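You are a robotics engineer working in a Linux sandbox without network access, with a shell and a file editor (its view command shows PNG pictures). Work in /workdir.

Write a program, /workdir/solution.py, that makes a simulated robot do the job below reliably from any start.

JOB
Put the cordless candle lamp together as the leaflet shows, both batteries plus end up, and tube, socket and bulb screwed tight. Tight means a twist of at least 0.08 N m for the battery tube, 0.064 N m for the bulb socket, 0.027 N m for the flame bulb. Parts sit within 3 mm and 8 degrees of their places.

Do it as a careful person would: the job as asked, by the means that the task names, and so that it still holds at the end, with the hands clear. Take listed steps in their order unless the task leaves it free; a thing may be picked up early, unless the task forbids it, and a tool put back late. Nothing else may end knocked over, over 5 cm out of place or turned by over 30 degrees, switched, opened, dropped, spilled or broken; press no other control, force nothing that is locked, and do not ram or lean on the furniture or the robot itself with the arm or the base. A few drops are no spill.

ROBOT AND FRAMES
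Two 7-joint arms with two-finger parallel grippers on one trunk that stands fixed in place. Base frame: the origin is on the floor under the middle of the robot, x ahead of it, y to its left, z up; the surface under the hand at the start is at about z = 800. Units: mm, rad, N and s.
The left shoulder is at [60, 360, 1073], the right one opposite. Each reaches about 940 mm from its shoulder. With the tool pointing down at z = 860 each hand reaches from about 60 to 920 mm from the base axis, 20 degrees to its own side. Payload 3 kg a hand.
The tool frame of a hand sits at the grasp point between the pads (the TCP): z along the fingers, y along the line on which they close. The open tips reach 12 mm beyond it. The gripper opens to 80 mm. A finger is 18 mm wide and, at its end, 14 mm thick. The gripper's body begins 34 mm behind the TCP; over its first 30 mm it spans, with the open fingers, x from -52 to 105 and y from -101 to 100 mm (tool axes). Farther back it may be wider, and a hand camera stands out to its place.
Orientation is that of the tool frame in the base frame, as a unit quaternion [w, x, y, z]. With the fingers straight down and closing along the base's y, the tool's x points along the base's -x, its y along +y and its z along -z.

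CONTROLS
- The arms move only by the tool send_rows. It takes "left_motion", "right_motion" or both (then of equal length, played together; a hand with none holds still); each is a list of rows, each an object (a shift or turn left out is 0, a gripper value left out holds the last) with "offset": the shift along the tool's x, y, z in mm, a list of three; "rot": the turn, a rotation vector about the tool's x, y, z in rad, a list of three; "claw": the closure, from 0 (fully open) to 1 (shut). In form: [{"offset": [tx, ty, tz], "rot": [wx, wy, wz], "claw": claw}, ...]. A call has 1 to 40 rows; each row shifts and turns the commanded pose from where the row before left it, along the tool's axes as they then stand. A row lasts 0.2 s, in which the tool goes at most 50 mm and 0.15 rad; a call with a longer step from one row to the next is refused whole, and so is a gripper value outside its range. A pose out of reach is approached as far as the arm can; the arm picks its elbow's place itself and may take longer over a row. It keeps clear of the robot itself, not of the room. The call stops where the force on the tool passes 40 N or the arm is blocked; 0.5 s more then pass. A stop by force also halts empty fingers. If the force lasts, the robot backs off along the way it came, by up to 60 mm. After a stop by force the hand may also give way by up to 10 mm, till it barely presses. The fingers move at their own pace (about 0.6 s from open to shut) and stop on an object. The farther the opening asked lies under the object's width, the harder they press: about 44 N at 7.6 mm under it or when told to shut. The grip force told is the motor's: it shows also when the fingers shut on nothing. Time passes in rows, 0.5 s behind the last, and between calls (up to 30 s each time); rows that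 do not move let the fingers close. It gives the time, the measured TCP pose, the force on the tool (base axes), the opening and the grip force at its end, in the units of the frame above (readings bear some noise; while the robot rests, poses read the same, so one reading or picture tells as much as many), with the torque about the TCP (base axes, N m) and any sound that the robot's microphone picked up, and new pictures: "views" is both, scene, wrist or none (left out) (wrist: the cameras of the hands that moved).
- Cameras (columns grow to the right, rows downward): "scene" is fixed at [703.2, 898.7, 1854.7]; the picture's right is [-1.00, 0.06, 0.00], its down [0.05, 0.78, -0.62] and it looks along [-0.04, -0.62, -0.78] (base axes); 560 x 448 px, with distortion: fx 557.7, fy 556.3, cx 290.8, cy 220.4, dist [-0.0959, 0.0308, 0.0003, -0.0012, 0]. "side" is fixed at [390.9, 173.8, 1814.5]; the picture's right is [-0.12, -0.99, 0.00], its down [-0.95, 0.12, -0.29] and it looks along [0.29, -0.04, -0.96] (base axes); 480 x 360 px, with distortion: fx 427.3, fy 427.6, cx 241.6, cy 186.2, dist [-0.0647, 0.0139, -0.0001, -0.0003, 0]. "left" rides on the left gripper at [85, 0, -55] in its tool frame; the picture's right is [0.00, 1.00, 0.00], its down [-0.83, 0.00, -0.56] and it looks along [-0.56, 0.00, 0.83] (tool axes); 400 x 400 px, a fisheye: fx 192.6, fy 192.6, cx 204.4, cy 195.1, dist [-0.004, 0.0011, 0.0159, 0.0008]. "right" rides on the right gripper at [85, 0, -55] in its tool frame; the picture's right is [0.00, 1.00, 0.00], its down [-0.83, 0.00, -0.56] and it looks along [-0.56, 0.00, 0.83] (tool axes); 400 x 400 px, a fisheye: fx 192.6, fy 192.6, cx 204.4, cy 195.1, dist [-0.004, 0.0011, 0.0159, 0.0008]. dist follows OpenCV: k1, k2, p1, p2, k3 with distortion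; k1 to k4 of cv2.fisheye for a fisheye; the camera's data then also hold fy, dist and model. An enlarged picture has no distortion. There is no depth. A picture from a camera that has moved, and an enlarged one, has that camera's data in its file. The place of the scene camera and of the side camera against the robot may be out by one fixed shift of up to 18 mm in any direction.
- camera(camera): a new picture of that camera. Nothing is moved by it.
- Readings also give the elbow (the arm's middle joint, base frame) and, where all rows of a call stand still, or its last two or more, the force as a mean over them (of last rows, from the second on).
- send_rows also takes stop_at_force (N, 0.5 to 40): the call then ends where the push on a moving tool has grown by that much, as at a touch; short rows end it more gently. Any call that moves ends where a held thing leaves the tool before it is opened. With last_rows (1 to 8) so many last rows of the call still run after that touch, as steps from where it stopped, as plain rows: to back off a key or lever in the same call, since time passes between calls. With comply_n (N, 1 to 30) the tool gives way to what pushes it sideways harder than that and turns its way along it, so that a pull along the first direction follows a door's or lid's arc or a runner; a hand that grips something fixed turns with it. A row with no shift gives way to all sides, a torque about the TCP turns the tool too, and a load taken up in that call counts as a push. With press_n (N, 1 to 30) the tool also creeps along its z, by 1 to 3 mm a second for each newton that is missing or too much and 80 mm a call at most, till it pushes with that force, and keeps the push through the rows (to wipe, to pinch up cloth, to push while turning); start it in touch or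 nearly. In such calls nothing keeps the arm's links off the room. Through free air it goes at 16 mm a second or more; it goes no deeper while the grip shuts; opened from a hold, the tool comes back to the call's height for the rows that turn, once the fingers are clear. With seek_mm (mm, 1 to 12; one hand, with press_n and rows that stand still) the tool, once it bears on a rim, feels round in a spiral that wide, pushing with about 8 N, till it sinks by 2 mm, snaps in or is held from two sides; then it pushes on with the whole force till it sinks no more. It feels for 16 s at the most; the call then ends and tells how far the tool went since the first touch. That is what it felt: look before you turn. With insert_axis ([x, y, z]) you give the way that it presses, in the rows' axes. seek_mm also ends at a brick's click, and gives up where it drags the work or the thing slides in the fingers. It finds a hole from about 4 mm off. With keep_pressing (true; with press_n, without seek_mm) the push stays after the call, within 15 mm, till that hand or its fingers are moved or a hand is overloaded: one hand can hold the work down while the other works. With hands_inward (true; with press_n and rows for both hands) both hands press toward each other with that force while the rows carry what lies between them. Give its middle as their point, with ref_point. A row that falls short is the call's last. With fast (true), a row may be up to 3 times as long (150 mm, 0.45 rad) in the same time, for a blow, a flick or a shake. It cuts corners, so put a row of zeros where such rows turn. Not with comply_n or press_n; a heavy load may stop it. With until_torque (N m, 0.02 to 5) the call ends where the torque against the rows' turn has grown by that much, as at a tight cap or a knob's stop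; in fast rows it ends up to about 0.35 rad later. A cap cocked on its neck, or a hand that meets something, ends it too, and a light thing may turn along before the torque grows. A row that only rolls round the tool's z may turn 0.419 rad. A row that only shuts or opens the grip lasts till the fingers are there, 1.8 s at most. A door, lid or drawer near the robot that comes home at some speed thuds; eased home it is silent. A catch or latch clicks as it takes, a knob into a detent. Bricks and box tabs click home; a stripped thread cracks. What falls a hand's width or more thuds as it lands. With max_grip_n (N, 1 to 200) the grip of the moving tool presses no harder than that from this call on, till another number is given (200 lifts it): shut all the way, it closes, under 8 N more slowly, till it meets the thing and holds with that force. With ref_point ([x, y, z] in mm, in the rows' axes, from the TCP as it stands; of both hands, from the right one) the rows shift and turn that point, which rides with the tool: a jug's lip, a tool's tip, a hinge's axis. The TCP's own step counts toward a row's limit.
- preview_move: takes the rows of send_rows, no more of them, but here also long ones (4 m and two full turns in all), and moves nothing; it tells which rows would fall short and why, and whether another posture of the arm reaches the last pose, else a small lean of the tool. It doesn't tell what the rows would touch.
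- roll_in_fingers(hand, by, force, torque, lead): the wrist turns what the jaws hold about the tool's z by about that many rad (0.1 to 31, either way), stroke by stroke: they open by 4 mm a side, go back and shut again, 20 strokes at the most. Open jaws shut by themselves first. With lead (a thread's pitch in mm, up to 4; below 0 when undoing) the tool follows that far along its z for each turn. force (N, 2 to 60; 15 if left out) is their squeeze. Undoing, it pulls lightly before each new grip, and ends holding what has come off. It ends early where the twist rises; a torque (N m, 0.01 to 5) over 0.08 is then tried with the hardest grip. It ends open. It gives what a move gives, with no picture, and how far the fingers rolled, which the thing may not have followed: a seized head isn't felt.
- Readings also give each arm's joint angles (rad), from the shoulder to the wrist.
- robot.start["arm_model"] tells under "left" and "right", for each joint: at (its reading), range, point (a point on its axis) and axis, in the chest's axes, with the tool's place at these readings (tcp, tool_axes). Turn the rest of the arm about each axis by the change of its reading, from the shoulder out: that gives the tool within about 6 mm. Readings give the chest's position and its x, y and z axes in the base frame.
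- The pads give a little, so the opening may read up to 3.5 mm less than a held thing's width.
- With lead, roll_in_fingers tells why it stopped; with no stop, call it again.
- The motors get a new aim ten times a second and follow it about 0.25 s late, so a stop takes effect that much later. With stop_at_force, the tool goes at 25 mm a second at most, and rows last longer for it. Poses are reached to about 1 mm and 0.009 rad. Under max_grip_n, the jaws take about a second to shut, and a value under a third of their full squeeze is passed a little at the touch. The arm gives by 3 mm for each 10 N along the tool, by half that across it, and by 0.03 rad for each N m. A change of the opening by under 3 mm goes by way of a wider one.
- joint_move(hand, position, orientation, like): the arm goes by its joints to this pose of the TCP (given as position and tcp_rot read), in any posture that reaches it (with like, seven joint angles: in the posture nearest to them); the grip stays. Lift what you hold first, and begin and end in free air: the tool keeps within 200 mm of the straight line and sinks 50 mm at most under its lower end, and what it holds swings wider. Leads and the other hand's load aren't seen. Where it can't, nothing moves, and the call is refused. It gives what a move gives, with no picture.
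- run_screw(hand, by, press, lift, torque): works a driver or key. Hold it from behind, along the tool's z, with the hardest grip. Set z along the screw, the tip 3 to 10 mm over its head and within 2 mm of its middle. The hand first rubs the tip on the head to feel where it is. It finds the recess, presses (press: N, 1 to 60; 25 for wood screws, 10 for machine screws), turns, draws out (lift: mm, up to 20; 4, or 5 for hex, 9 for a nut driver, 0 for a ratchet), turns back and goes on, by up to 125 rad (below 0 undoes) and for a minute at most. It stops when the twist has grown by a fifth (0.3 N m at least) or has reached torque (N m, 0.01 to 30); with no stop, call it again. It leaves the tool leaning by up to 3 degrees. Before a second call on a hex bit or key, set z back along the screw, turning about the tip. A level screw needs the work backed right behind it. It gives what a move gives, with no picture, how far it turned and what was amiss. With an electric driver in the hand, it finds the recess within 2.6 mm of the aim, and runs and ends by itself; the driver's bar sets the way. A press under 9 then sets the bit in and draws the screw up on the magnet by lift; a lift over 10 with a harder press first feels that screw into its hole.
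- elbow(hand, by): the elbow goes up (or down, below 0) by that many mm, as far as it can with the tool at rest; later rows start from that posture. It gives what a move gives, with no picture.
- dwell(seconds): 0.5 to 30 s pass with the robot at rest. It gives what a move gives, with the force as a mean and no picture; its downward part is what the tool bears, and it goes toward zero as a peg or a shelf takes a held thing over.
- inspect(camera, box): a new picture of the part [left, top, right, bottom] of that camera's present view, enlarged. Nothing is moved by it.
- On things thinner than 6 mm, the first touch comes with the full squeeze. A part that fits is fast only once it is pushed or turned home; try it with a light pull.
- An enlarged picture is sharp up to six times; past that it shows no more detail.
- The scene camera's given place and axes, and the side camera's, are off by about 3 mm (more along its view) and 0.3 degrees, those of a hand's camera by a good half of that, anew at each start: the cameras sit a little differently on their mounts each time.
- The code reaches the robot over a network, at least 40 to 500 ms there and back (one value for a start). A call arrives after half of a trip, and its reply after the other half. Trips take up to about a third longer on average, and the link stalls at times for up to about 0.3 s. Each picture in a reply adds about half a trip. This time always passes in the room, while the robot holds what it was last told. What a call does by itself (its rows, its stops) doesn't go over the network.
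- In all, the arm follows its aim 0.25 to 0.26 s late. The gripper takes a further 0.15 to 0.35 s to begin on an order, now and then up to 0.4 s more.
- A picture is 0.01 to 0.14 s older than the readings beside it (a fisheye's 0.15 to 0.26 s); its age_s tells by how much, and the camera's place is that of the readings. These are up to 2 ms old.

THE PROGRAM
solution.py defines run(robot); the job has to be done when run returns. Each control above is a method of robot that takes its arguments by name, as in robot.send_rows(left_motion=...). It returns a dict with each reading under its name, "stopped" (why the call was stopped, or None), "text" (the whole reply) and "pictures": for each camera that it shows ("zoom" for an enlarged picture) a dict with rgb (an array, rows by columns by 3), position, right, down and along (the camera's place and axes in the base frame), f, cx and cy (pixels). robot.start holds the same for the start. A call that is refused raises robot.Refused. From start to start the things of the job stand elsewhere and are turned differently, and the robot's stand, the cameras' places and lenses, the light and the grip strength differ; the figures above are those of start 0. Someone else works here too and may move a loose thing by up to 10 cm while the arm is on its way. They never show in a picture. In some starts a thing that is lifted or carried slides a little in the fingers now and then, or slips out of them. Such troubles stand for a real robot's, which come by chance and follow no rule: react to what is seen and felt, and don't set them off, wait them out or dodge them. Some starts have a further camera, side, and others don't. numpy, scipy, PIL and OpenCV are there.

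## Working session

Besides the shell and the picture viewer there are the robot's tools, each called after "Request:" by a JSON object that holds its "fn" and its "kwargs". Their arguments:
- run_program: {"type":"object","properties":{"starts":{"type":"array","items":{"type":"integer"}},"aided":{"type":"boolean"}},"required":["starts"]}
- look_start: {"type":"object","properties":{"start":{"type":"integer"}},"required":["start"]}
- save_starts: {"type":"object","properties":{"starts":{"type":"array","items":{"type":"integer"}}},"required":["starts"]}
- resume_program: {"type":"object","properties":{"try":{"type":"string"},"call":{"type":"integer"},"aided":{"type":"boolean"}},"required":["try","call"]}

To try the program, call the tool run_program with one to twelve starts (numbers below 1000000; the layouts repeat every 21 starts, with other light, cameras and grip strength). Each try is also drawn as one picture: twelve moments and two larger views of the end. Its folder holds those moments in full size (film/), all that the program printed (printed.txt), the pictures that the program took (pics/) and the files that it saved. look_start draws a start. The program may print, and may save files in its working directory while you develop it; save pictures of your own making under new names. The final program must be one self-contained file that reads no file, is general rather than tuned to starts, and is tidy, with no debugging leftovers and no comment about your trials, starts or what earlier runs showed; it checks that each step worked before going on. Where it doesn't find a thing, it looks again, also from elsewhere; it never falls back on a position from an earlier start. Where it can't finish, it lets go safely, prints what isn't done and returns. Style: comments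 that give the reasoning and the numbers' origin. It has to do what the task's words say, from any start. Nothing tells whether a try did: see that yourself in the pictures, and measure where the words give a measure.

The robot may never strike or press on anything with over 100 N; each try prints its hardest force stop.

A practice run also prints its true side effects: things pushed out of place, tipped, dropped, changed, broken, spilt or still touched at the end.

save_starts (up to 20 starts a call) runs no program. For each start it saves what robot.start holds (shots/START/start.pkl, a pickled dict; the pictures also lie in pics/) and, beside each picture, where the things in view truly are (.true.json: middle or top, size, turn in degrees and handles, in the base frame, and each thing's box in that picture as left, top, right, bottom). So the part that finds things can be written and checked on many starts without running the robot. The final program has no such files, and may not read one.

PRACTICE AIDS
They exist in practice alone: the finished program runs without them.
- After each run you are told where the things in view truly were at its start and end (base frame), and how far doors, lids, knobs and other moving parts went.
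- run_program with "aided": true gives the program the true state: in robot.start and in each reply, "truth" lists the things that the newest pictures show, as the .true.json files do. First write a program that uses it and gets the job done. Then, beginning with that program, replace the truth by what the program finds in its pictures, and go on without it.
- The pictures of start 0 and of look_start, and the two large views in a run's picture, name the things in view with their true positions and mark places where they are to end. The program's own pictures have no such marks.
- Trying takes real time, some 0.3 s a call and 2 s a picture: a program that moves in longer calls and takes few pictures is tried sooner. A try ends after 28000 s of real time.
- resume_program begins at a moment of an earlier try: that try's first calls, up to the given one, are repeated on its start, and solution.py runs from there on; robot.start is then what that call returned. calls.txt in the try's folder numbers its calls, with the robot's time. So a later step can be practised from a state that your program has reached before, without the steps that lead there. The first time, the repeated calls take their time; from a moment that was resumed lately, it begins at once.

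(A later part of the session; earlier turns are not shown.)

```bash
cd /workdir && ls -la . src dev tmp runs | head -150 && cat src/0_head.py
```

```text
.:
total 44
drwxr-xr-x  9 agent agent 4096 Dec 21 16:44 .
drwxr-xr-x 22 root  root  4096 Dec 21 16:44 ..
drwxr-xr-x  2 agent agent 4096 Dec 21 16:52 dev
drwxr-xr-x  2 agent agent 4096 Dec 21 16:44 pics
drwxr-xr-x 36 agent agent 4096 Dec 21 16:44 runs
drwxr-xr-x 22 agent agent 4096 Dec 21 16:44 shots
-rw-r--r--  1 agent agent 6845 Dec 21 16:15 solution.py
drwxr-xr-x  2 agent agent 4096 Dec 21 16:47 src
drwxr-xr-x  3 agent agent 4096 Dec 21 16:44 start0
drwxr-xr-x  2 agent agent 4096 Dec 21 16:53 tmp

dev:
total 28
drwxr-xr-x 2 agent agent 4096 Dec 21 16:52 .
drwxr-xr-x 9 agent agent 4096 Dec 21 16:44 ..
-rw-r--r-- 1 agent agent 3737 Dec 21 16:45 cal.py
-rw-r--r-- 1 agent agent  787 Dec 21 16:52 show.py
-rw-r--r-- 1 agent agent 1045 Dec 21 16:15 x1.py
-rw-r--r-- 1 agent agent 5800 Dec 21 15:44 xlib.py

runs:
total 144
drwxr-xr-x 36 agent agent 4096 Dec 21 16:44 .
drwxr-xr-x  9 agent agent 4096 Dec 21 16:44 ..
drwxr-xr-x  2 agent agent 4096 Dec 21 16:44 002_start7
drwxr-xr-x  2 agent agent 4096 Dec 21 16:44 003_start7
drwxr-xr-x  2 agent agent 4096 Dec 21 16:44 004_start5
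drwxr-xr-x  2 agent agent 4096 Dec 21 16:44 005_start5
drwxr-xr-x  2 agent agent 4096 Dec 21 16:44 006_start5
drwxr-xr-x  2 agent agent 4096 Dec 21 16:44 007_start5
drwxr-xr-x  2 agent agent 4096 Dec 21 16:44 008_start5
drwxr-xr-x  2 agent agent 4096 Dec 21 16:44 009_start5
drwxr-xr-x  2 agent agent 4096 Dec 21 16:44 010_start5
drwxr-xr-x  2 agent agent 4096 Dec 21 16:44 011_start5
drwxr-xr-x  2 agent agent 4096 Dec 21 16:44 012_start5
drwxr-xr-x  2 agent agent 4096 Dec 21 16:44 013_start21
drwxr-xr-x  2 agent agent 4096 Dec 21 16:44 013_start22
drwxr-xr-x  2 agent agent 4096 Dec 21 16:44 013_start23
drwxr-xr-x  2 agent agent 4096 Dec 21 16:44 013_start24
drwxr-xr-x  2 agent agent 4096 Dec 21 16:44 013_start25
drwxr-xr-x  2 agent agent 4096 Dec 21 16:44 013_start26
drwxr-xr-x  2 agent agent 4096 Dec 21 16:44 013_start27
drwxr-xr-x  2 agent agent 4096 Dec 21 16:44 013_start28
drwxr-xr-x  2 agent agent 4096 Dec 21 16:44 013_start29
drwxr-xr-x  2 agent agent 4096 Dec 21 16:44 013_start30
drwxr-xr-x  2 agent agent 4096 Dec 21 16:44 013_start31
drwxr-xr-x  2 agent agent 4096 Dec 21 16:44 013_start32
drwxr-xr-x  2 agent agent 4096 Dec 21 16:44 014_start22
drwxr-xr-x  2 agent agent 4096 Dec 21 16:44 015_start33
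drwxr-xr-x  2 agent agent 4096 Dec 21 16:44 015_start34
drwxr-xr-x  2 agent agent 4096 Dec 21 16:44 015_start35
drwxr-xr-x  2 agent agent 4096 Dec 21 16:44 015_start36
drwxr-xr-x  2 agent agent 4096 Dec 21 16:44 015_start37
drwxr-xr-x  2 agent agent 4096 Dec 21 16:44 015_start38
drwxr-xr-x  2 agent agent 4096 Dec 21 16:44 015_start39
drwxr-xr-x  2 agent agent 4096 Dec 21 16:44 015_start40
drwxr-xr-x  2 agent agent 4096 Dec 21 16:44 015_start43
drwxr-xr-x  2 agent agent 4096 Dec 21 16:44 015_start45

src:
total 60
drwxr-xr-x 2 agent agent  4096 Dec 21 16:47 .
drwxr-xr-x 9 agent agent  4096 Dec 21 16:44 ..
-rw-r--r-- 1 agent agent  7214 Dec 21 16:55 0_head.py
-rw-r--r-- 1 agent agent 15783 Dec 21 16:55 1_vision.py
-rw-r--r-- 1 agent agent  8443 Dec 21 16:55 2_room.py
-rw-r--r-- 1 agent agent 14099 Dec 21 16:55 3_hand.py

tmp:
total 10168
drwxr-xr-x 2 agent agent    4096 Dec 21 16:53 .
drwxr-xr-x 9 agent agent    4096 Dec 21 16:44 ..
-rw-r--r-- 1 agent agent  799135 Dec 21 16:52 a.png
-rw-r--r-- 1 agent agent 3184213 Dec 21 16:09 b.png
-rw-r--r-- 1 agent agent    2138 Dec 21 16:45 cams.pkl
-rw-r--r-- 1 agent agent    2365 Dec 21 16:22 col.py
-rw-r--r-- 1 agent agent     757 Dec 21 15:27 lay.py
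-rw-r--r-- 1 agent agent 3149887 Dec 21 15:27 sheet0.png
-rw-r--r-- 1 agent agent 3217336 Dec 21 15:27 sheet1.png
-rw-r--r-- 1 agent agent    1112 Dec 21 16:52 t2.py
-rw-r--r-- 1 agent agent    1507 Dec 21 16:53 t3.py
-rw-r--r-- 1 agent agent     689 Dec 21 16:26 t_cal.py
-rw-r--r-- 1 agent agent    1729 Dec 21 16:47 t_find.py
-rw-r--r-- 1 agent agent     685 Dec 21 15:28 tile.py
-rw-r--r-- 1 agent agent     269 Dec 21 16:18 v1.py
-rw-r--r-- 1 agent agent    1359 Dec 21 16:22 v2.py
"""Put the cordless candle lamp together in the order of its leaflet.

The hand cameras find the parts on the sideboard. Each part is gripped, measured in the
fingers, set on the lamp by touch, screwed tight where it has a thread, and then looked at.
All lengths are in mm, angles in rad, forces in N and torques in N m.
"""
import itertools
from dataclasses import dataclass, replace
from functools import cached_property

import cv2
import numpy as np
from scipy.spatial.transform import Rotation

TABLE = 800.0                      # height of the sideboard's top, from the task
UP = np.array([0.0, 0.0, 1.0])


class Trouble(Exception):
    """A step did not work out; the text says what was seen or felt."""


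def unit(vector):
    return vector / np.maximum(np.linalg.norm(vector, axis=-1, keepdims=True), 1e-9)


def turn(rotation_vector):
    return Rotation.from_rotvec(rotation_vector).as_matrix()


def heading(angle):
    return np.array([np.cos(angle), np.sin(angle), 0.0])


def spokes(angles, sides):
    return np.stack([np.cos(angles), np.sin(angles)], -1) @ sides


def square_to(vectors, axes):
    """The unit vectors along what is left of these vectors without their share along the axes."""
    return unit(vectors - axes * np.sum(vectors * axes, -1, keepdims=True))


def grid(*axes):
    """All combinations of the given values, one to a row."""
    return np.stack(np.meshgrid(*axes, indexing="ij"), -1).reshape(-1, len(axes))


def span(reach, step):
    """Values from -reach to reach, zero among them, at most a step apart."""
    count = int(np.ceil(reach / step))
    return np.linspace(-reach, reach, 2 * count + 1)


# ---------------------------------------------------------------------------------------------
# The parts
# ---------------------------------------------------------------------------------------------

# Colours are bits, so that a surface can allow several. Upright metal mirrors the blue top and
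# the room, which takes it anywhere between brass, olive and grey.
BLUE, CYAN, GREY, BRASS, WOOD, AMBER, GREEN, RED = (1 << bit for bit in range(8))
METAL = BRASS | GREY | GREEN
GOLD = BRASS | GREEN               # the fringe of a highlight on brass
HOLLY = GREEN | RED | CYAN         # leaves, berries, and dark leaves against the top
ANY = 255


@dataclass(frozen=True)
class Kind:
    """A part's shape: all of them are round about one axis. Heights count from its lower end."""
    name: str
    outline: tuple      # (height, radius, colour of the stretch that ends here), bottom to top
    rims: tuple         # (height, radius) of the circles that show as sharp edges
    bore: float         # radius of the opening in its upper end
    mark: tuple         # (colour, height) of the patch by which it is spotted
    grip: float         # height at which the pads' middle takes it
    seat: float         # height of its lower end over the table in the finished lamp
    meets: float        # that height where it would first bear on the lamp if badly aimed
    pitch: float = 0.0  # of its thread, if it has one

    @property
    def height(self):
        return self.outline[-1][0]

    @property
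    def widest(self):
        return max(point[1] for point in self.outline)

    def radius(self, height):
        heights, radii, _ = zip(*self.outline)
        return np.interp(height, heights, radii, left=0.0, right=0.0)


# Sizes were measured on enlarged side views of the parts, seats and pitches on the built lamp.
FOOT = Kind("foot",
            ((0, 47, METAL), (4, 47, METAL), (7, 43, GOLD), (16, 16, GOLD), (22, 12.5, GOLD),
             (27, 17, GOLD), (30, 17, GOLD), (30.1, 3.7, GOLD), (40, 3.7, GOLD)),
            ((4, 47), (30, 17), (40, 3.7)), 0.0, (BRASS, 10), 28.5, 0.0, 0.0)
TUBE = Kind("battery tube",
            ((0, 16, METAL), (13.9, 16, METAL), (14, 16, BRASS), (14.1, 9.5, BRASS), (120, 9.5, GREY)),
            ((0, 16), (14, 16), (120, 9.3), (120, 8)), 8.0, (BRASS, 14), 107, 30.0, 40.0, 1.25)
BATTERY = Kind("battery",
               ((0, 7, CYAN), (36, 7, CYAN), (48.5, 7, GREY), (48.6, 2.5, GREY), (50, 2.5, GREY)),
               ((0, 7), (36, 7), (48.5, 7)), 0.0, (CYAN, 16), 43, 48.0, 150.0)
SLEEVE = Kind("candle sleeve",
              ((0, 12.5, RED), (96, 12.5, RED)),
              ((0, 12.5), (96, 12.5), (96, 10.5)), 10.5, (RED, 48), 84, 44.0, 150.0)
RING = Kind("holly ring",
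            ((0, 23, HOLLY), (4, 26, HOLLY), (11, 26, HOLLY), (15, 22, HOLLY)),
            ((4, 26), (11, 26), (14, 13.5), (0, 13.5)), 13.5, (GREEN, 11), 10.5, 44.0, 140.0)
SOCKET = Kind("bulb socket",
              ((0, 13, METAL), (18, 13, METAL), (22, 9, BRASS)),
              ((0, 13), (18, 13), (22, 9), (22, 5.5)), 5.5, (BRASS, 20), 11, 143.0, 150.0, 1.0)
BULB = Kind("flame bulb",
            ((0, 2.2, METAL), (3, 4.5, METAL), (12.5, 4.6, GREY), (20, 8.5, AMBER), (27, 10.5, AMBER),
             (34, 10, AMBER), (43, 7, AMBER), (52, 3.3, AMBER), (59, 0.4, AMBER)),
            ((3, 4.5), (12.5, 4.6)), 0.0, (AMBER, 32), 26.5, 154.5, 165.0, 1.8)

LEAFLET_ORDER = (FOOT, TUBE, BATTERY, BATTERY, SLEEVE, RING, SOCKET, BULB)


@dataclass(frozen=True, eq=False)
class Part:
    """A part in some pose: the middle of its lower end, and its axis toward the upper end."""
    kind: Kind
    base: np.ndarray
    axis: np.ndarray

    def at(self, height):
        return self.base + np.multiply.outer(height, self.axis)

    @property
    def middle(self):
        return self.at(self.kind.height / 2)

    @property
    def upright(self):
        return self.axis[2] > 0.98

    def shifted(self, shift):
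        return replace(self, base=self.base + shift)

    def carried(self, position, rotation):
        """The same part, given in a tool's frame, in the frame in which the tool has this pose."""
        return Part(self.kind, position + rotation @ self.base, rotation @ self.axis)

    def seen_from(self, position, rotation):
        return Part(self.kind, (self.base - position) @ rotation, self.axis @ rotation)

    def sides(self, toward):
        """Two unit vectors square to the axis and to each other, the first facing `toward`."""
        first = square_to(toward, self.axis)
        return np.array([first, np.cross(self.axis, first)])

    @cached_property
    def any_sides(self):
        return self.sides(np.eye(3)[np.abs(self.axis).argmin()])

    def circle(self, height, radius, count=20):
        return self.at(height) + radius * spokes(np.arange(count) * 2 * np.pi / count, self.any_sides)

    @cached_property
    def skin(self):
        """Points on the surface, about 9 mm apart: closer than the thinnest piece of a hand."""
        heights = np.union1d([point[0] for point in self.kind.outline], np.arange(0, self.kind.height, 9.0))
        return np.vstack([self.circle(height, radius, max(8, int(0.7 * radius)))
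                          for height, radius in zip(heights, self.kind.radius(heights))])

    def contains(self, points, margin=0.0):
        height = (points - self.base) @ self.axis
        return np.linalg.norm(points - self.at(height), axis=-1) < self.kind.radius(height) + margin


def standing(kind, x, y, height=0.0):
    return Part(kind, np.array([x, y, TABLE + height]), UP)
```

```bash
cd /workdir && cat src/1_vision.py
```

```text
# ---------------------------------------------------------------------------------------------
# Pictures
# ---------------------------------------------------------------------------------------------

CAMERA_PLACE = np.array([85.0, 0.0, -55.0])     # in the tool frame, from the task
CAMERA_AXES = unit(np.array([[0.0, 1.0, 0.0], [-0.8268, 0.0, -0.5625], [-0.5625, 0.0, 0.8268]]))

# Each colour is a short line in the plane (log red/green, log blue/green), with a width. The
# plane's origin is the sideboard's blue, which takes out the camera's cast and the light; the
# lines were read off pixels of the parts themselves.
HUES = ((BLUE, (-0.03, 0.02), (0.03, -0.03), 0.07), (CYAN, (-0.30, 0.06), (-0.80, 0.15), 0.10),
        (GREY, (0.15, -0.17), (0.28, -0.38), 0.07), (BRASS, (0.36, -0.62), (0.50, -1.25), 0.06),
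        (WOOD, (0.47, -0.58), (0.52, -0.64), 0.05), (AMBER, (0.57, -0.90), (0.62, -1.40), 0.05),
        (GREEN, (-0.30, -0.80), (-0.10, -0.50), 0.13), (GREEN, (-0.25, -0.75), (0.10, -0.70), 0.10),
        (RED, (1.20, -0.25), (2.40, -0.25), 0.25))
HUE_STEP, HUE_LIMIT = 0.02, 2.6


def hue_chart():
    """The colour of each cell of that plane: the nearest line's, counted in its widths."""
    steps = span(HUE_LIMIT, HUE_STEP)
    cells = grid(steps, steps)
    distances = []
    for _, start, end, width in HUES:
        along = np.subtract(end, start)
        share = np.clip((cells - start) @ along / (along @ along), 0, 1)
        distances.append(np.linalg.norm(cells - start - np.outer(share, along), axis=1) / width)
    chart = np.array([hue[0] for hue in HUES], np.uint8)[np.argmin(distances, 0)]
    return np.where(np.min(distances, 0) < 3, chart, 0).astype(np.uint8).reshape(len(steps), -1)


HUE_CHART = hue_chart()


def table_colour(picture):
    """The median of the clearly blue pixels; the sideboard is the only large blue thing."""
    pixels = picture["rgb"].reshape(-1, 3) + 4.0
    blue = pixels[(pixels[:, 2] > 1.3 * pixels[:, 0]) & (pixels[:, 2] > 30)]
    if len(blue) < 0.03 * len(pixels):
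        raise Trouble("the sideboard is not in view")
    return np.median(blue, axis=0)


class View:
    """A picture of a hand's camera, with the pose that the tool had when it was taken."""

    def __init__(self, picture, opening, offset=np.zeros(3), mount_error=np.zeros(3), balance=None):
        self.picture = picture
        self.rgb = picture["rgb"].astype(np.float32)
        self.size = np.array(self.rgb.shape[1::-1])
        self.axes = np.array([picture["right"], picture["down"], picture["along"]], float)
        # The given place is the tool's pose with the nominal mount, but for a steady offset from
        # the arm's own readings; so it tells that pose too.
        self.tool_rotation = Rotation.from_matrix(self.axes.T @ CAMERA_AXES).as_matrix()
        self.tool_position = picture["position"] + offset - self.tool_rotation @ CAMERA_PLACE
        self.eye = self.tool_position + self.tool_rotation @ (CAMERA_PLACE + mount_error)
        self.centre = np.array([picture["cx"], picture["cy"]]) - 0.5    # pixels count from their middles here
        self.focal = np.array([picture["f"], picture.get("fy", picture["f"])])
        self.lens = picture["dist"] if picture.get("model") == "fisheye" else None
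        self.open = self.past_hand(opening)
        self.colours = None if balance is None else self.classify(balance)
        self.slopes = {}

    def bent(self, angle):
        """How far from the centre, in focal lengths, a ray at this angle to the axis lands."""
        if self.lens is None:
            return np.tan(np.minimum(angle, 1.5))
        return angle * (1 + sum(k * np.minimum(angle, 1.3) ** (2 * n + 2) for n, k in enumerate(self.lens)))

    def project(self, points):
        local = (points - self.eye) @ self.axes.T
        off = np.maximum(np.hypot(local[..., 0], local[..., 1]), 1e-9)
        scale = self.bent(np.arctan2(off, local[..., 2])) / off
        return self.centre + self.focal * local[..., :2] * scale[..., None]

    def on_level(self, pixels, z):
        """Where the rays of these pixels meet the level plane at height z."""
        flat = (pixels - self.centre) / self.focal
        angles = np.linspace(0, 1.4, 600)
        angle = np.interp(np.linalg.norm(flat, axis=-1, keepdims=True), self.bent(angles), angles)
        rays = np.concatenate([unit(flat) * np.sin(angle), np.cos(angle)], -1) @ self.axes
        return self.eye + rays * (z - self.eye[2]) / np.minimum(rays[..., 2:], -1e-3)

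    def pixel_size(self, point):
        pair = self.project(np.array([point, point + self.axes[0]]))
        return 1 / np.linalg.norm(pair[1] - pair[0])

    def read(self, image, points):
        """The pixels of an image of this view at these points in space, 0 outside it."""
        pixels = np.round(self.project(points)).astype(int)
        inside = ((pixels >= 0) & (pixels < self.size)).all(-1)
        pixels = np.clip(pixels, 0, self.size - 1)
        return image[pixels[..., 1], pixels[..., 0]] * inside

    def fill(self, image, points, value):
        """Paint the convex outline of some points."""
        pixels = np.clip(self.project(points), -4000, 4000)
        cv2.fillConvexPoly(image, cv2.convexHull(np.round(16 * pixels).astype(np.int32)), int(value), shift=4)

    def paint(self, image, part, value=None, swell=0.0):
        """Paint a part stretch by stretch, far end first, in its colours or with one value."""
        outline = part.kind.outline
        eye_height = (self.eye - part.base) @ part.axis
        stretches = sorted(zip(outline, outline[1:]), key=lambda ends: -abs(ends[0][0] + ends[1][0] - 2 * eye_height))
        for low, high in stretches:
            ends = np.vstack([part.circle(height, radius + swell) for height, radius, _ in (low, high)])
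            self.fill(image, ends, high[2] if value is None else value)
        if value is None and part.kind.bore and not 0 < eye_height < part.kind.height:
            self.fill(image, part.circle(np.clip(eye_height, 0, part.kind.height), part.kind.bore), ANY)

    def past_hand(self, opening):
        """The mask of the pixels that show the room, not the hand or the lens's black rim."""
        mask = np.ones(self.rgb.shape[:2], np.uint8)
        palm = [(22, 22, y, y + 20, -35, -35) for y in range(-110, 110, 20)]
        for box in [*finger_boxes(opening), *palm]:
            corners = grid(box[:2], box[2:4], box[4:])
            if box in palm:
                corners = np.vstack([corners, corners + (0, 0, -45)])
            self.fill(mask, self.tool_position + corners @ self.tool_rotation.T, 0)
        if self.lens is not None:
            mask[cv2.blur(self.rgb.max(2), (3, 3)) < 8] = 0
        return cv2.erode(mask, np.ones((3, 3), np.uint8))

    def hide(self, parts):
        """Leave out the pixels that these parts cover."""
        for part in parts:
            self.paint(self.open, part, 0, swell=1.5)

    def classify(self, balance):
        logs = np.log((cv2.GaussianBlur(self.rgb, (0, 0), 0.6) + 4) / balance)
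        cells = np.clip((logs - logs[..., 1:2] + HUE_LIMIT) / HUE_STEP + 0.5, 0, len(HUE_CHART) - 1).astype(int)
        return HUE_CHART[cells[..., 0], cells[..., 2]]

    def edge_strength(self, points, directions, blur):
        """From 0 to 1, how clear an edge runs along these directions at the points (any number
        of sets of them). A step of 12 grey levels counts half, so faint edges have their say."""
        blur = round(max(blur, 1.0), 1)
        if blur not in self.slopes:
            smooth = cv2.GaussianBlur(self.rgb, (0, 0), blur)
            across, down = (cv2.Sobel(smooth, cv2.CV_32F, x, 1 - x, scale=2.5 * blur / 8) for x in (1, 0))
            self.slopes[blur] = np.dstack([(across ** 2).mean(2), (across * down).mean(2), (down ** 2).mean(2)])
        pixels = self.project(points).astype(np.float32)
        middle = points[len(points) // 2]
        x, y = unit(self.project(middle + 0.1 * directions) - self.project(middle)).T
        xx, xy, yy = np.moveaxis(cv2.remap(self.slopes[blur], pixels, None, cv2.INTER_LINEAR), -1, 0)
        crossing = np.maximum(xx * y * y - 2 * xy * x * y + yy * x * x, 0)
        step = np.maximum(np.sqrt(crossing) - np.sqrt(np.maximum(xx + yy - crossing, 0)), 0)
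        return step / (step + 12)


def edges_of(parts, view, others=()):
    """Points and directions of the rims and flanks that the view sees of these parts."""
    points, directions = [], []
    for part in parts:
        to_eye = view.eye - part.base
        eye_height, sides = to_eye @ part.axis, part.sides(to_eye)
        eye_distance = max(np.linalg.norm(view.eye - part.at(eye_height)), 1e-3)
        for height, radius in part.kind.rims:
            angles = np.linspace(0, 2 * np.pi, int(np.clip(4 * radius, 16, 90)), endpoint=False)
            points.append(part.at(height) + radius * spokes(angles, sides))
            directions.append(spokes(angles + np.pi / 2, sides))
        for (low, low_radius, _), (high, high_radius, _) in zip(part.kind.outline, part.kind.outline[1:]):
            slope = (high_radius - low_radius) / (high - low)
            grazing = (low_radius + slope * (eye_height - low)) / eye_distance
            heights = np.arange(low + 1, high, 2.0)
            if abs(grazing) < 0.95 and len(heights):
                for spoke in spokes(np.arccos(grazing) * np.array([-1, 1]), sides):
                    points.append(part.at(heights) + np.outer(part.kind.radius(heights), spoke))
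                    directions.append(np.tile(unit(part.axis + slope * spoke), (len(heights), 1)))
    points, directions = np.vstack(points), np.vstack(directions)
    sight_lines = points + np.multiply.outer(np.geomspace(0.7, 150, 30), unit(view.eye - points))
    seen = view.read(view.open, points) > 0
    for part in (*parts, *others):
        seen &= ~part.contains(sight_lines, -0.3).any(0)
    return points[seen], directions[seen]


def align(view, edges, reach, finest=0.2):
    """Fit a model to the picture's edges by searching grids that get ever finer.

    edges(values) gives the model's points and directions, and how each value moves the points.
    Each value is searched as far as its reach. Returns the values and the mean edge strength.
    """
    reach = np.array(reach, float)
    values = np.zeros(len(reach))
    while True:
        points, directions, motions = edges(values)
        if len(points) < 12:
            return values, 0.0
        step = max(reach.max() / (12 if len(reach) < 3 else 6), finest / 2)
        trials = grid(*(span(one, step) for one in reach))
        blur = max(0.8 * step, finest) / view.pixel_size(points.mean(0))
        scores = view.edge_strength(points + np.tensordot(trials, motions, 1), directions, blur).mean(1)
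        values = values + trials[scores.argmax()]
        if step <= finest / 2:
            return values, scores.max()
        reach = np.minimum(reach, 2 * step)


def sliding(points, directions):
    return np.array([np.tile(direction, (len(points), 1)) for direction in directions])


def fit_place(view, parts, reach, above=0.0):
    """Shift standing parts as one over the table till their edges above some height fit best."""
    level = np.eye(3)[:2]

    def edges(values):
        points, along = edges_of([part.shifted(values @ level) for part in parts], view)
        high = points[:, 2] >= TABLE + above
        return points[high], along[high], sliding(points[high], level)

    values, strength = align(view, edges, (reach, reach))
    return [part.shifted(values @ level) for part in parts], strength


def fit_rise(view, part, others, reach):
    """How much higher than expected a part is on the others' axis, and its edges' strength."""
    def edges(values):
        raised = part.shifted(values[0] * UP)
        points, along = edges_of([raised], view, others)
        level = np.abs(along[:, 2]) < 0.97
        return points[level], along[level], sliding(points[level], [UP])

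    values, strength = align(view, edges, (reach,))
    return values[0], strength


def fit_swing(view, part, pivot, normal, reach):
    """Fit a part that can move in one plane: along itself, across itself and round a pivot."""
    lever = max(np.linalg.norm(part.at(np.array([0, part.kind.height])) - pivot, axis=1).max(), 20)
    directions = np.array([part.axis, np.cross(normal, part.axis)])

    def moved(values):
        swing = turn(normal * values[2] / lever)
        return Part(part.kind, pivot + swing @ (part.base - pivot) + values[:2] @ directions, swing @ part.axis)

    def edges(values):
        points, along = edges_of([moved(values)], view)
        return points, along, np.array([*sliding(points, directions), np.cross(normal, points - pivot) / lever])

    values, strength = align(view, edges, (reach[0], reach[1], reach[2] * lever))
    return moved(values), strength


def find_mount_error(view):
    """How far the camera sits from its nominal place, from the pads of the fully open hand.

    The lines are the pad's sharp borders in the tool frame, as the mean of many cameras has them.
    """
    lines = np.array([[(8.3, 50.1, -4.5), (8.3, 50.1, 6)], [(8.3, 41.5, 9.9), (8.3, 48.5, 9.9)],
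                      [(7, 48.4, -6), (-7, 48.4, -6)], [(-8.3, 41.5, -6), (-8.3, 47, -6)],
                      [(-8.3, 40, -5), (-8.3, 40, -1)]])
    lines = np.vstack([lines, lines * (1, -1, 1)]) @ view.tool_rotation.T
    points = view.tool_position + np.linspace(lines[:, 0], lines[:, 1], 8).reshape(-1, 3)
    directions = np.tile(unit(lines[:, 1] - lines[:, 0]), (8, 1))
    axes = view.tool_rotation.T
    return align(view, lambda error: (points - error @ axes, directions, -sliding(points, axes)), (6, 6, 6), 0.1)


def likeness(part, view):
    """How well the picture's colours bear a part out, and how much of it the view could show.

    The first is the share of its outline that has the right colour (a geometric mean, so that
    each of its colours has to be there), less the share of a 3 mm band around it that has the
    part's mark too: a patch of something larger is not the part.
    """
    corners = view.project(np.vstack([part.circle(height, part.kind.widest + 3, 8) for height in (0, part.kind.height)]))
    low, high = np.clip([corners.min(0) - 2, corners.max(0) + 3], 0, view.size).astype(int)
    shown = view.read(view.open, part.skin).mean()
    if shown < 0.15 or (high - low).min() < 3:
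        return 0.0, 0.0
    window = np.s_[low[1]:high[1], low[0]:high[0]]
    canvas = np.zeros_like(view.open)
    view.paint(canvas, part)
    expected, colours, seen = canvas[window], view.colours[window], view.open[window] > 0
    width = 2 * int(np.clip(3 / view.pixel_size(part.middle), 2, 12)) + 1
    band = (cv2.dilate(expected, np.ones((width, width), np.uint8)) > 0) & (expected == 0) & seen
    hits, weights = [0.01], [1e-9]
    for colour in set(np.unique(expected[seen])) - {0, ANY}:
        patch = colours[(expected == colour) & seen]
        hits.append(max(np.mean(patch & colour > 0), 0.01))
        weights.append(np.sqrt(len(patch)))
    spill = np.mean(colours[band] == part.kind.mark[0]) if band.any() else 0.0
    return np.exp(np.average(np.log(hits), weights=weights)) - spill, shown


def patches(view, colour, z):
    """Middles and areas of the picture's patches of one colour, taken to lie at height z."""
    mask = ((view.colours == colour) & (view.open > 0)).astype(np.uint8)
    mask = cv2.morphologyEx(mask, cv2.MORPH_CLOSE, np.ones((3, 3), np.uint8))
    _, _, stats, middles = cv2.connectedComponentsWithStats(mask)
    for pixels, middle in zip(stats[1:, cv2.CC_STAT_AREA], middles[1:]):
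        if pixels >= 6:
            point = view.on_level(middle, z)
            yield point, pixels * view.pixel_size(point) ** 2
```

```bash
cd /workdir && cat src/2_room.py
```

```text
# ---------------------------------------------------------------------------------------------
# What stands where
# ---------------------------------------------------------------------------------------------

CELL = 2.0                                      # of the map of the table
MAP_X, MAP_Y = np.arange(400, 1150, CELL), np.arange(-800, 900, CELL)    # more than the arms reach
LEAFLET_WIDTH, LEAFLET_DEPTH = 420.0, 195.0     # an A3 sheet on an easel, measured
LEAFLET_PROFILE = ((0, 130, 145, LEAFLET_DEPTH), (3, 267, 267, 30))      # depth against height
BLOCK_HEIGHT = 20.0
OTHER_HEIGHT = 100.0                            # allowed for things of unknown shape


class Room:
    """The sideboard's top and the things on it that have to stay as they are."""

    def __init__(self, views):
        self.cells = grid(MAP_X, MAP_Y, [TABLE]).reshape(len(MAP_X), len(MAP_Y), 3)
        seen = np.any([view.read(view.open, self.cells) for view in views], 0)
        blue = self.coloured(views, BLUE, 0) > 0
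        top = max(self.regions(blue, 10), key=np.sum, default=None)
        if top is None:
            raise Trouble("the sideboard's top is not in view")
        rows, columns = top.sum(1), top.sum(0)
        self.front, self.back = MAP_X[rows > 0.15 * rows.max()][[0, -1]]
        self.right, self.left = MAP_Y[columns > 0.15 * columns.max()][[0, -1]]
        self.leaflet = self.find_leaflet(seen * (2.0 * blue - 1))
        self.points = self.leaflet_points()
        self.boxes = []
        # What else hides the top from all sides over more than 50 mm is the foot, told by its
        # brass, or the wooden block, or some other thing.
        covered = seen & ~blue & self.holds(self.cells, 4)
        brass, wood = self.coloured(views, BRASS, 10), self.coloured(views, WOOD, BLOCK_HEIGHT)
        for region in self.regions(covered, 50):
            if brass[region].mean() < 0.4:
                outline = cv2.minAreaRect(self.cells[region][:, :2].astype(np.float32))
                self.add_box(outline, BLOCK_HEIGHT if wood[region].mean() > 0.4 else OTHER_HEIGHT)

    def coloured(self, views, colour, height):
        """For each cell, the share of the views with it in sight that show this colour there."""
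        points = self.cells + height * UP
        votes = sum(view.read(view.open * (view.colours == colour), points).astype(float) for view in views)
        return votes / np.maximum(sum(view.read(view.open, points) for view in views), 1)

    @staticmethod
    def regions(mask, least_width):
        disc = cv2.getStructuringElement(cv2.MORPH_ELLIPSE, (int(least_width / CELL) | 1,) * 2)
        count, labels = cv2.connectedComponents(cv2.morphologyEx(mask.astype(np.uint8), cv2.MORPH_OPEN, disc))
        return [labels == label for label in range(1, count)]

    def find_leaflet(self, blueness):
        """The middle of the sheet's lower edge and the level direction in which it leans away.

        That edge is a line of the sheet's width with bare top before it and beyond both ends.
        """
        offsets = span(LEAFLET_WIDTH / 2 + 30, CELL)
        offsets = grid(offsets, offsets).reshape(len(offsets), -1, 2)
        best = (0.6, None)
        for angle in span(0.8, 0.02):
            away = heading(angle)
            depth, along = offsets @ away[:2], np.abs(offsets @ (-away[1], away[0]))
            before = (depth < 0) & (depth > -12) & (along < LEAFLET_WIDTH / 2)
            behind = (depth > 0) & (depth < 12) & (along < LEAFLET_WIDTH / 2)
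            beyond = (depth > 0) & (depth < 12) & (np.abs(along - LEAFLET_WIDTH / 2 - 12) < 12)
            pattern = 0.4 * before / before.sum() - 0.4 * behind / behind.sum() + 0.2 * beyond / beyond.sum()
            scores = cv2.filter2D(blueness, -1, pattern) * (self.cells[..., 0] < self.back - 100)
            if scores.max() > best[0]:
                best = (scores.max(), (self.cells.reshape(-1, 3)[scores.argmax()], away))
        return best[1]

    def leaflet_points(self):
        if self.leaflet is None:
            return np.zeros((0, 3))
        middle, away = self.leaflet
        depth, along, height = grid(np.arange(0, LEAFLET_DEPTH, 6), span(LEAFLET_WIDTH / 2 + 3, 14), [0]).T
        height = np.interp(depth, *LEAFLET_PROFILE)
        ends = np.abs(along) > LEAFLET_WIDTH / 2
        sheet = middle + np.outer(depth, away) + np.outer(along, np.cross(UP, away)) + np.outer(height, UP)
        flanks = (sheet[ends] - np.multiply.outer(np.arange(14, 270, 14), UP)[:, None]).reshape(-1, 3)
        return np.vstack([sheet, flanks[flanks[:, 2] > TABLE]])

    def add_box(self, outline, height):
        (x, y), size, degrees = outline
        middle, half, axes = np.array([x, y, TABLE]), np.add(size, 2) / 2, turn(np.radians(degrees) * UP)
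        local = grid(span(half[0], 10), span(half[1], 10), np.arange(height, 0, -14))
        outer = (np.abs(local[:, :2]) > half - 1).any(1) | (local[:, 2] == height)
        self.points = np.vstack([self.points, middle + local[outer] @ axes.T])
        self.boxes.append((middle, half, axes))

    def holds(self, points, margin=0.0):
        """Whether these points lie over the bare top, with a margin to its edges and to what
        stands on it. Behind the leaflet does not count."""
        x, y = points[..., 0], points[..., 1]
        inside = np.min([x - self.front, self.back - x, y - self.right, self.left - y], 0) > margin
        if self.leaflet is not None:
            middle, away = self.leaflet
            beside = np.abs((points - middle) @ np.cross(UP, away)) - LEAFLET_WIDTH / 2
            inside &= np.maximum(beside, (middle - points) @ away) > margin
        for middle, half, axes in self.boxes:
            inside &= (np.abs((points - middle) @ axes[:, :2]) - half).max(-1) > margin
        return inside

    def hide_leaflet(self, view):
        """Leave out the sheet's pixels: its drawings have the colours of the parts."""
        if self.leaflet is not None:
            middle, away = self.leaflet
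            top = LEAFLET_PROFILE[0][1] * away + LEAFLET_PROFILE[1][1] * UP
            corners = grid(span(LEAFLET_WIDTH / 2, 21), np.linspace(0, 1, 9))
            corners = (middle + np.outer(corners[:, 0], np.cross(UP, away)) + np.outer(corners[:, 1], top)).reshape(-1, 9, 3)
            for row, column in itertools.product(range(len(corners) - 1), range(8)):
                view.fill(view.open, corners[row:row + 2, column:column + 2].reshape(-1, 3), 0)


def backing(part, views):
    """The part's likeness over the views, each counting by how much of it they could show."""
    scores, shown = np.transpose([likeness(part, view) for view in views])
    return scores @ shown / max(shown.sum(), 0.6)


def settle(part, views):
    """Move a guess about on the table till the views back it best."""
    score = backing(part, views)
    for step in (6.0, 3.0, 1.5):
        for _ in range(4):
            trials = [part.shifted(step * heading(quarter * np.pi / 2)) for quarter in range(4)]
            scores = [backing(trial, views) for trial in trials]
            if max(scores) <= score:
                break
            score, part = max(scores), trials[np.argmax(scores)]
    return score, part


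def apart(one, other):
    """Whether two parts could both be where they are thought to be."""
    return not (one.contains(other.at(np.linspace(1, other.kind.height - 1, 9)), other.kind.radius(5)).any()
                or other.contains(one.at(np.linspace(1, one.kind.height - 1, 9)), one.kind.radius(5)).any())


def spot(kind, views, room, others):
    """The best backed pose, with its score, for a part of this kind that is none of the others."""
    colour, height = kind.mark
    places = []
    for view in views:
        for point, area in patches(view, colour, TABLE + height):
            if area > 0.25 * kind.widest ** 2 and room.holds(point, -10):
                if all(np.linalg.norm(point - place) > 5 for place in places):
                    places.append(point)
    guesses = [standing(kind, *place[:2]) for place in places]
    guesses = [guess for guess in guesses if all(apart(guess, other) for other in others)]
    guesses.sort(key=lambda guess: -backing(guess, views))
    found = [settle(guess, views) for guess in guesses[:3]]
    found = [(score, part) for score, part in found if all(apart(part, other) for other in others)]
    return max(found, key=lambda pair: pair[0], default=(0.0, None))
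```

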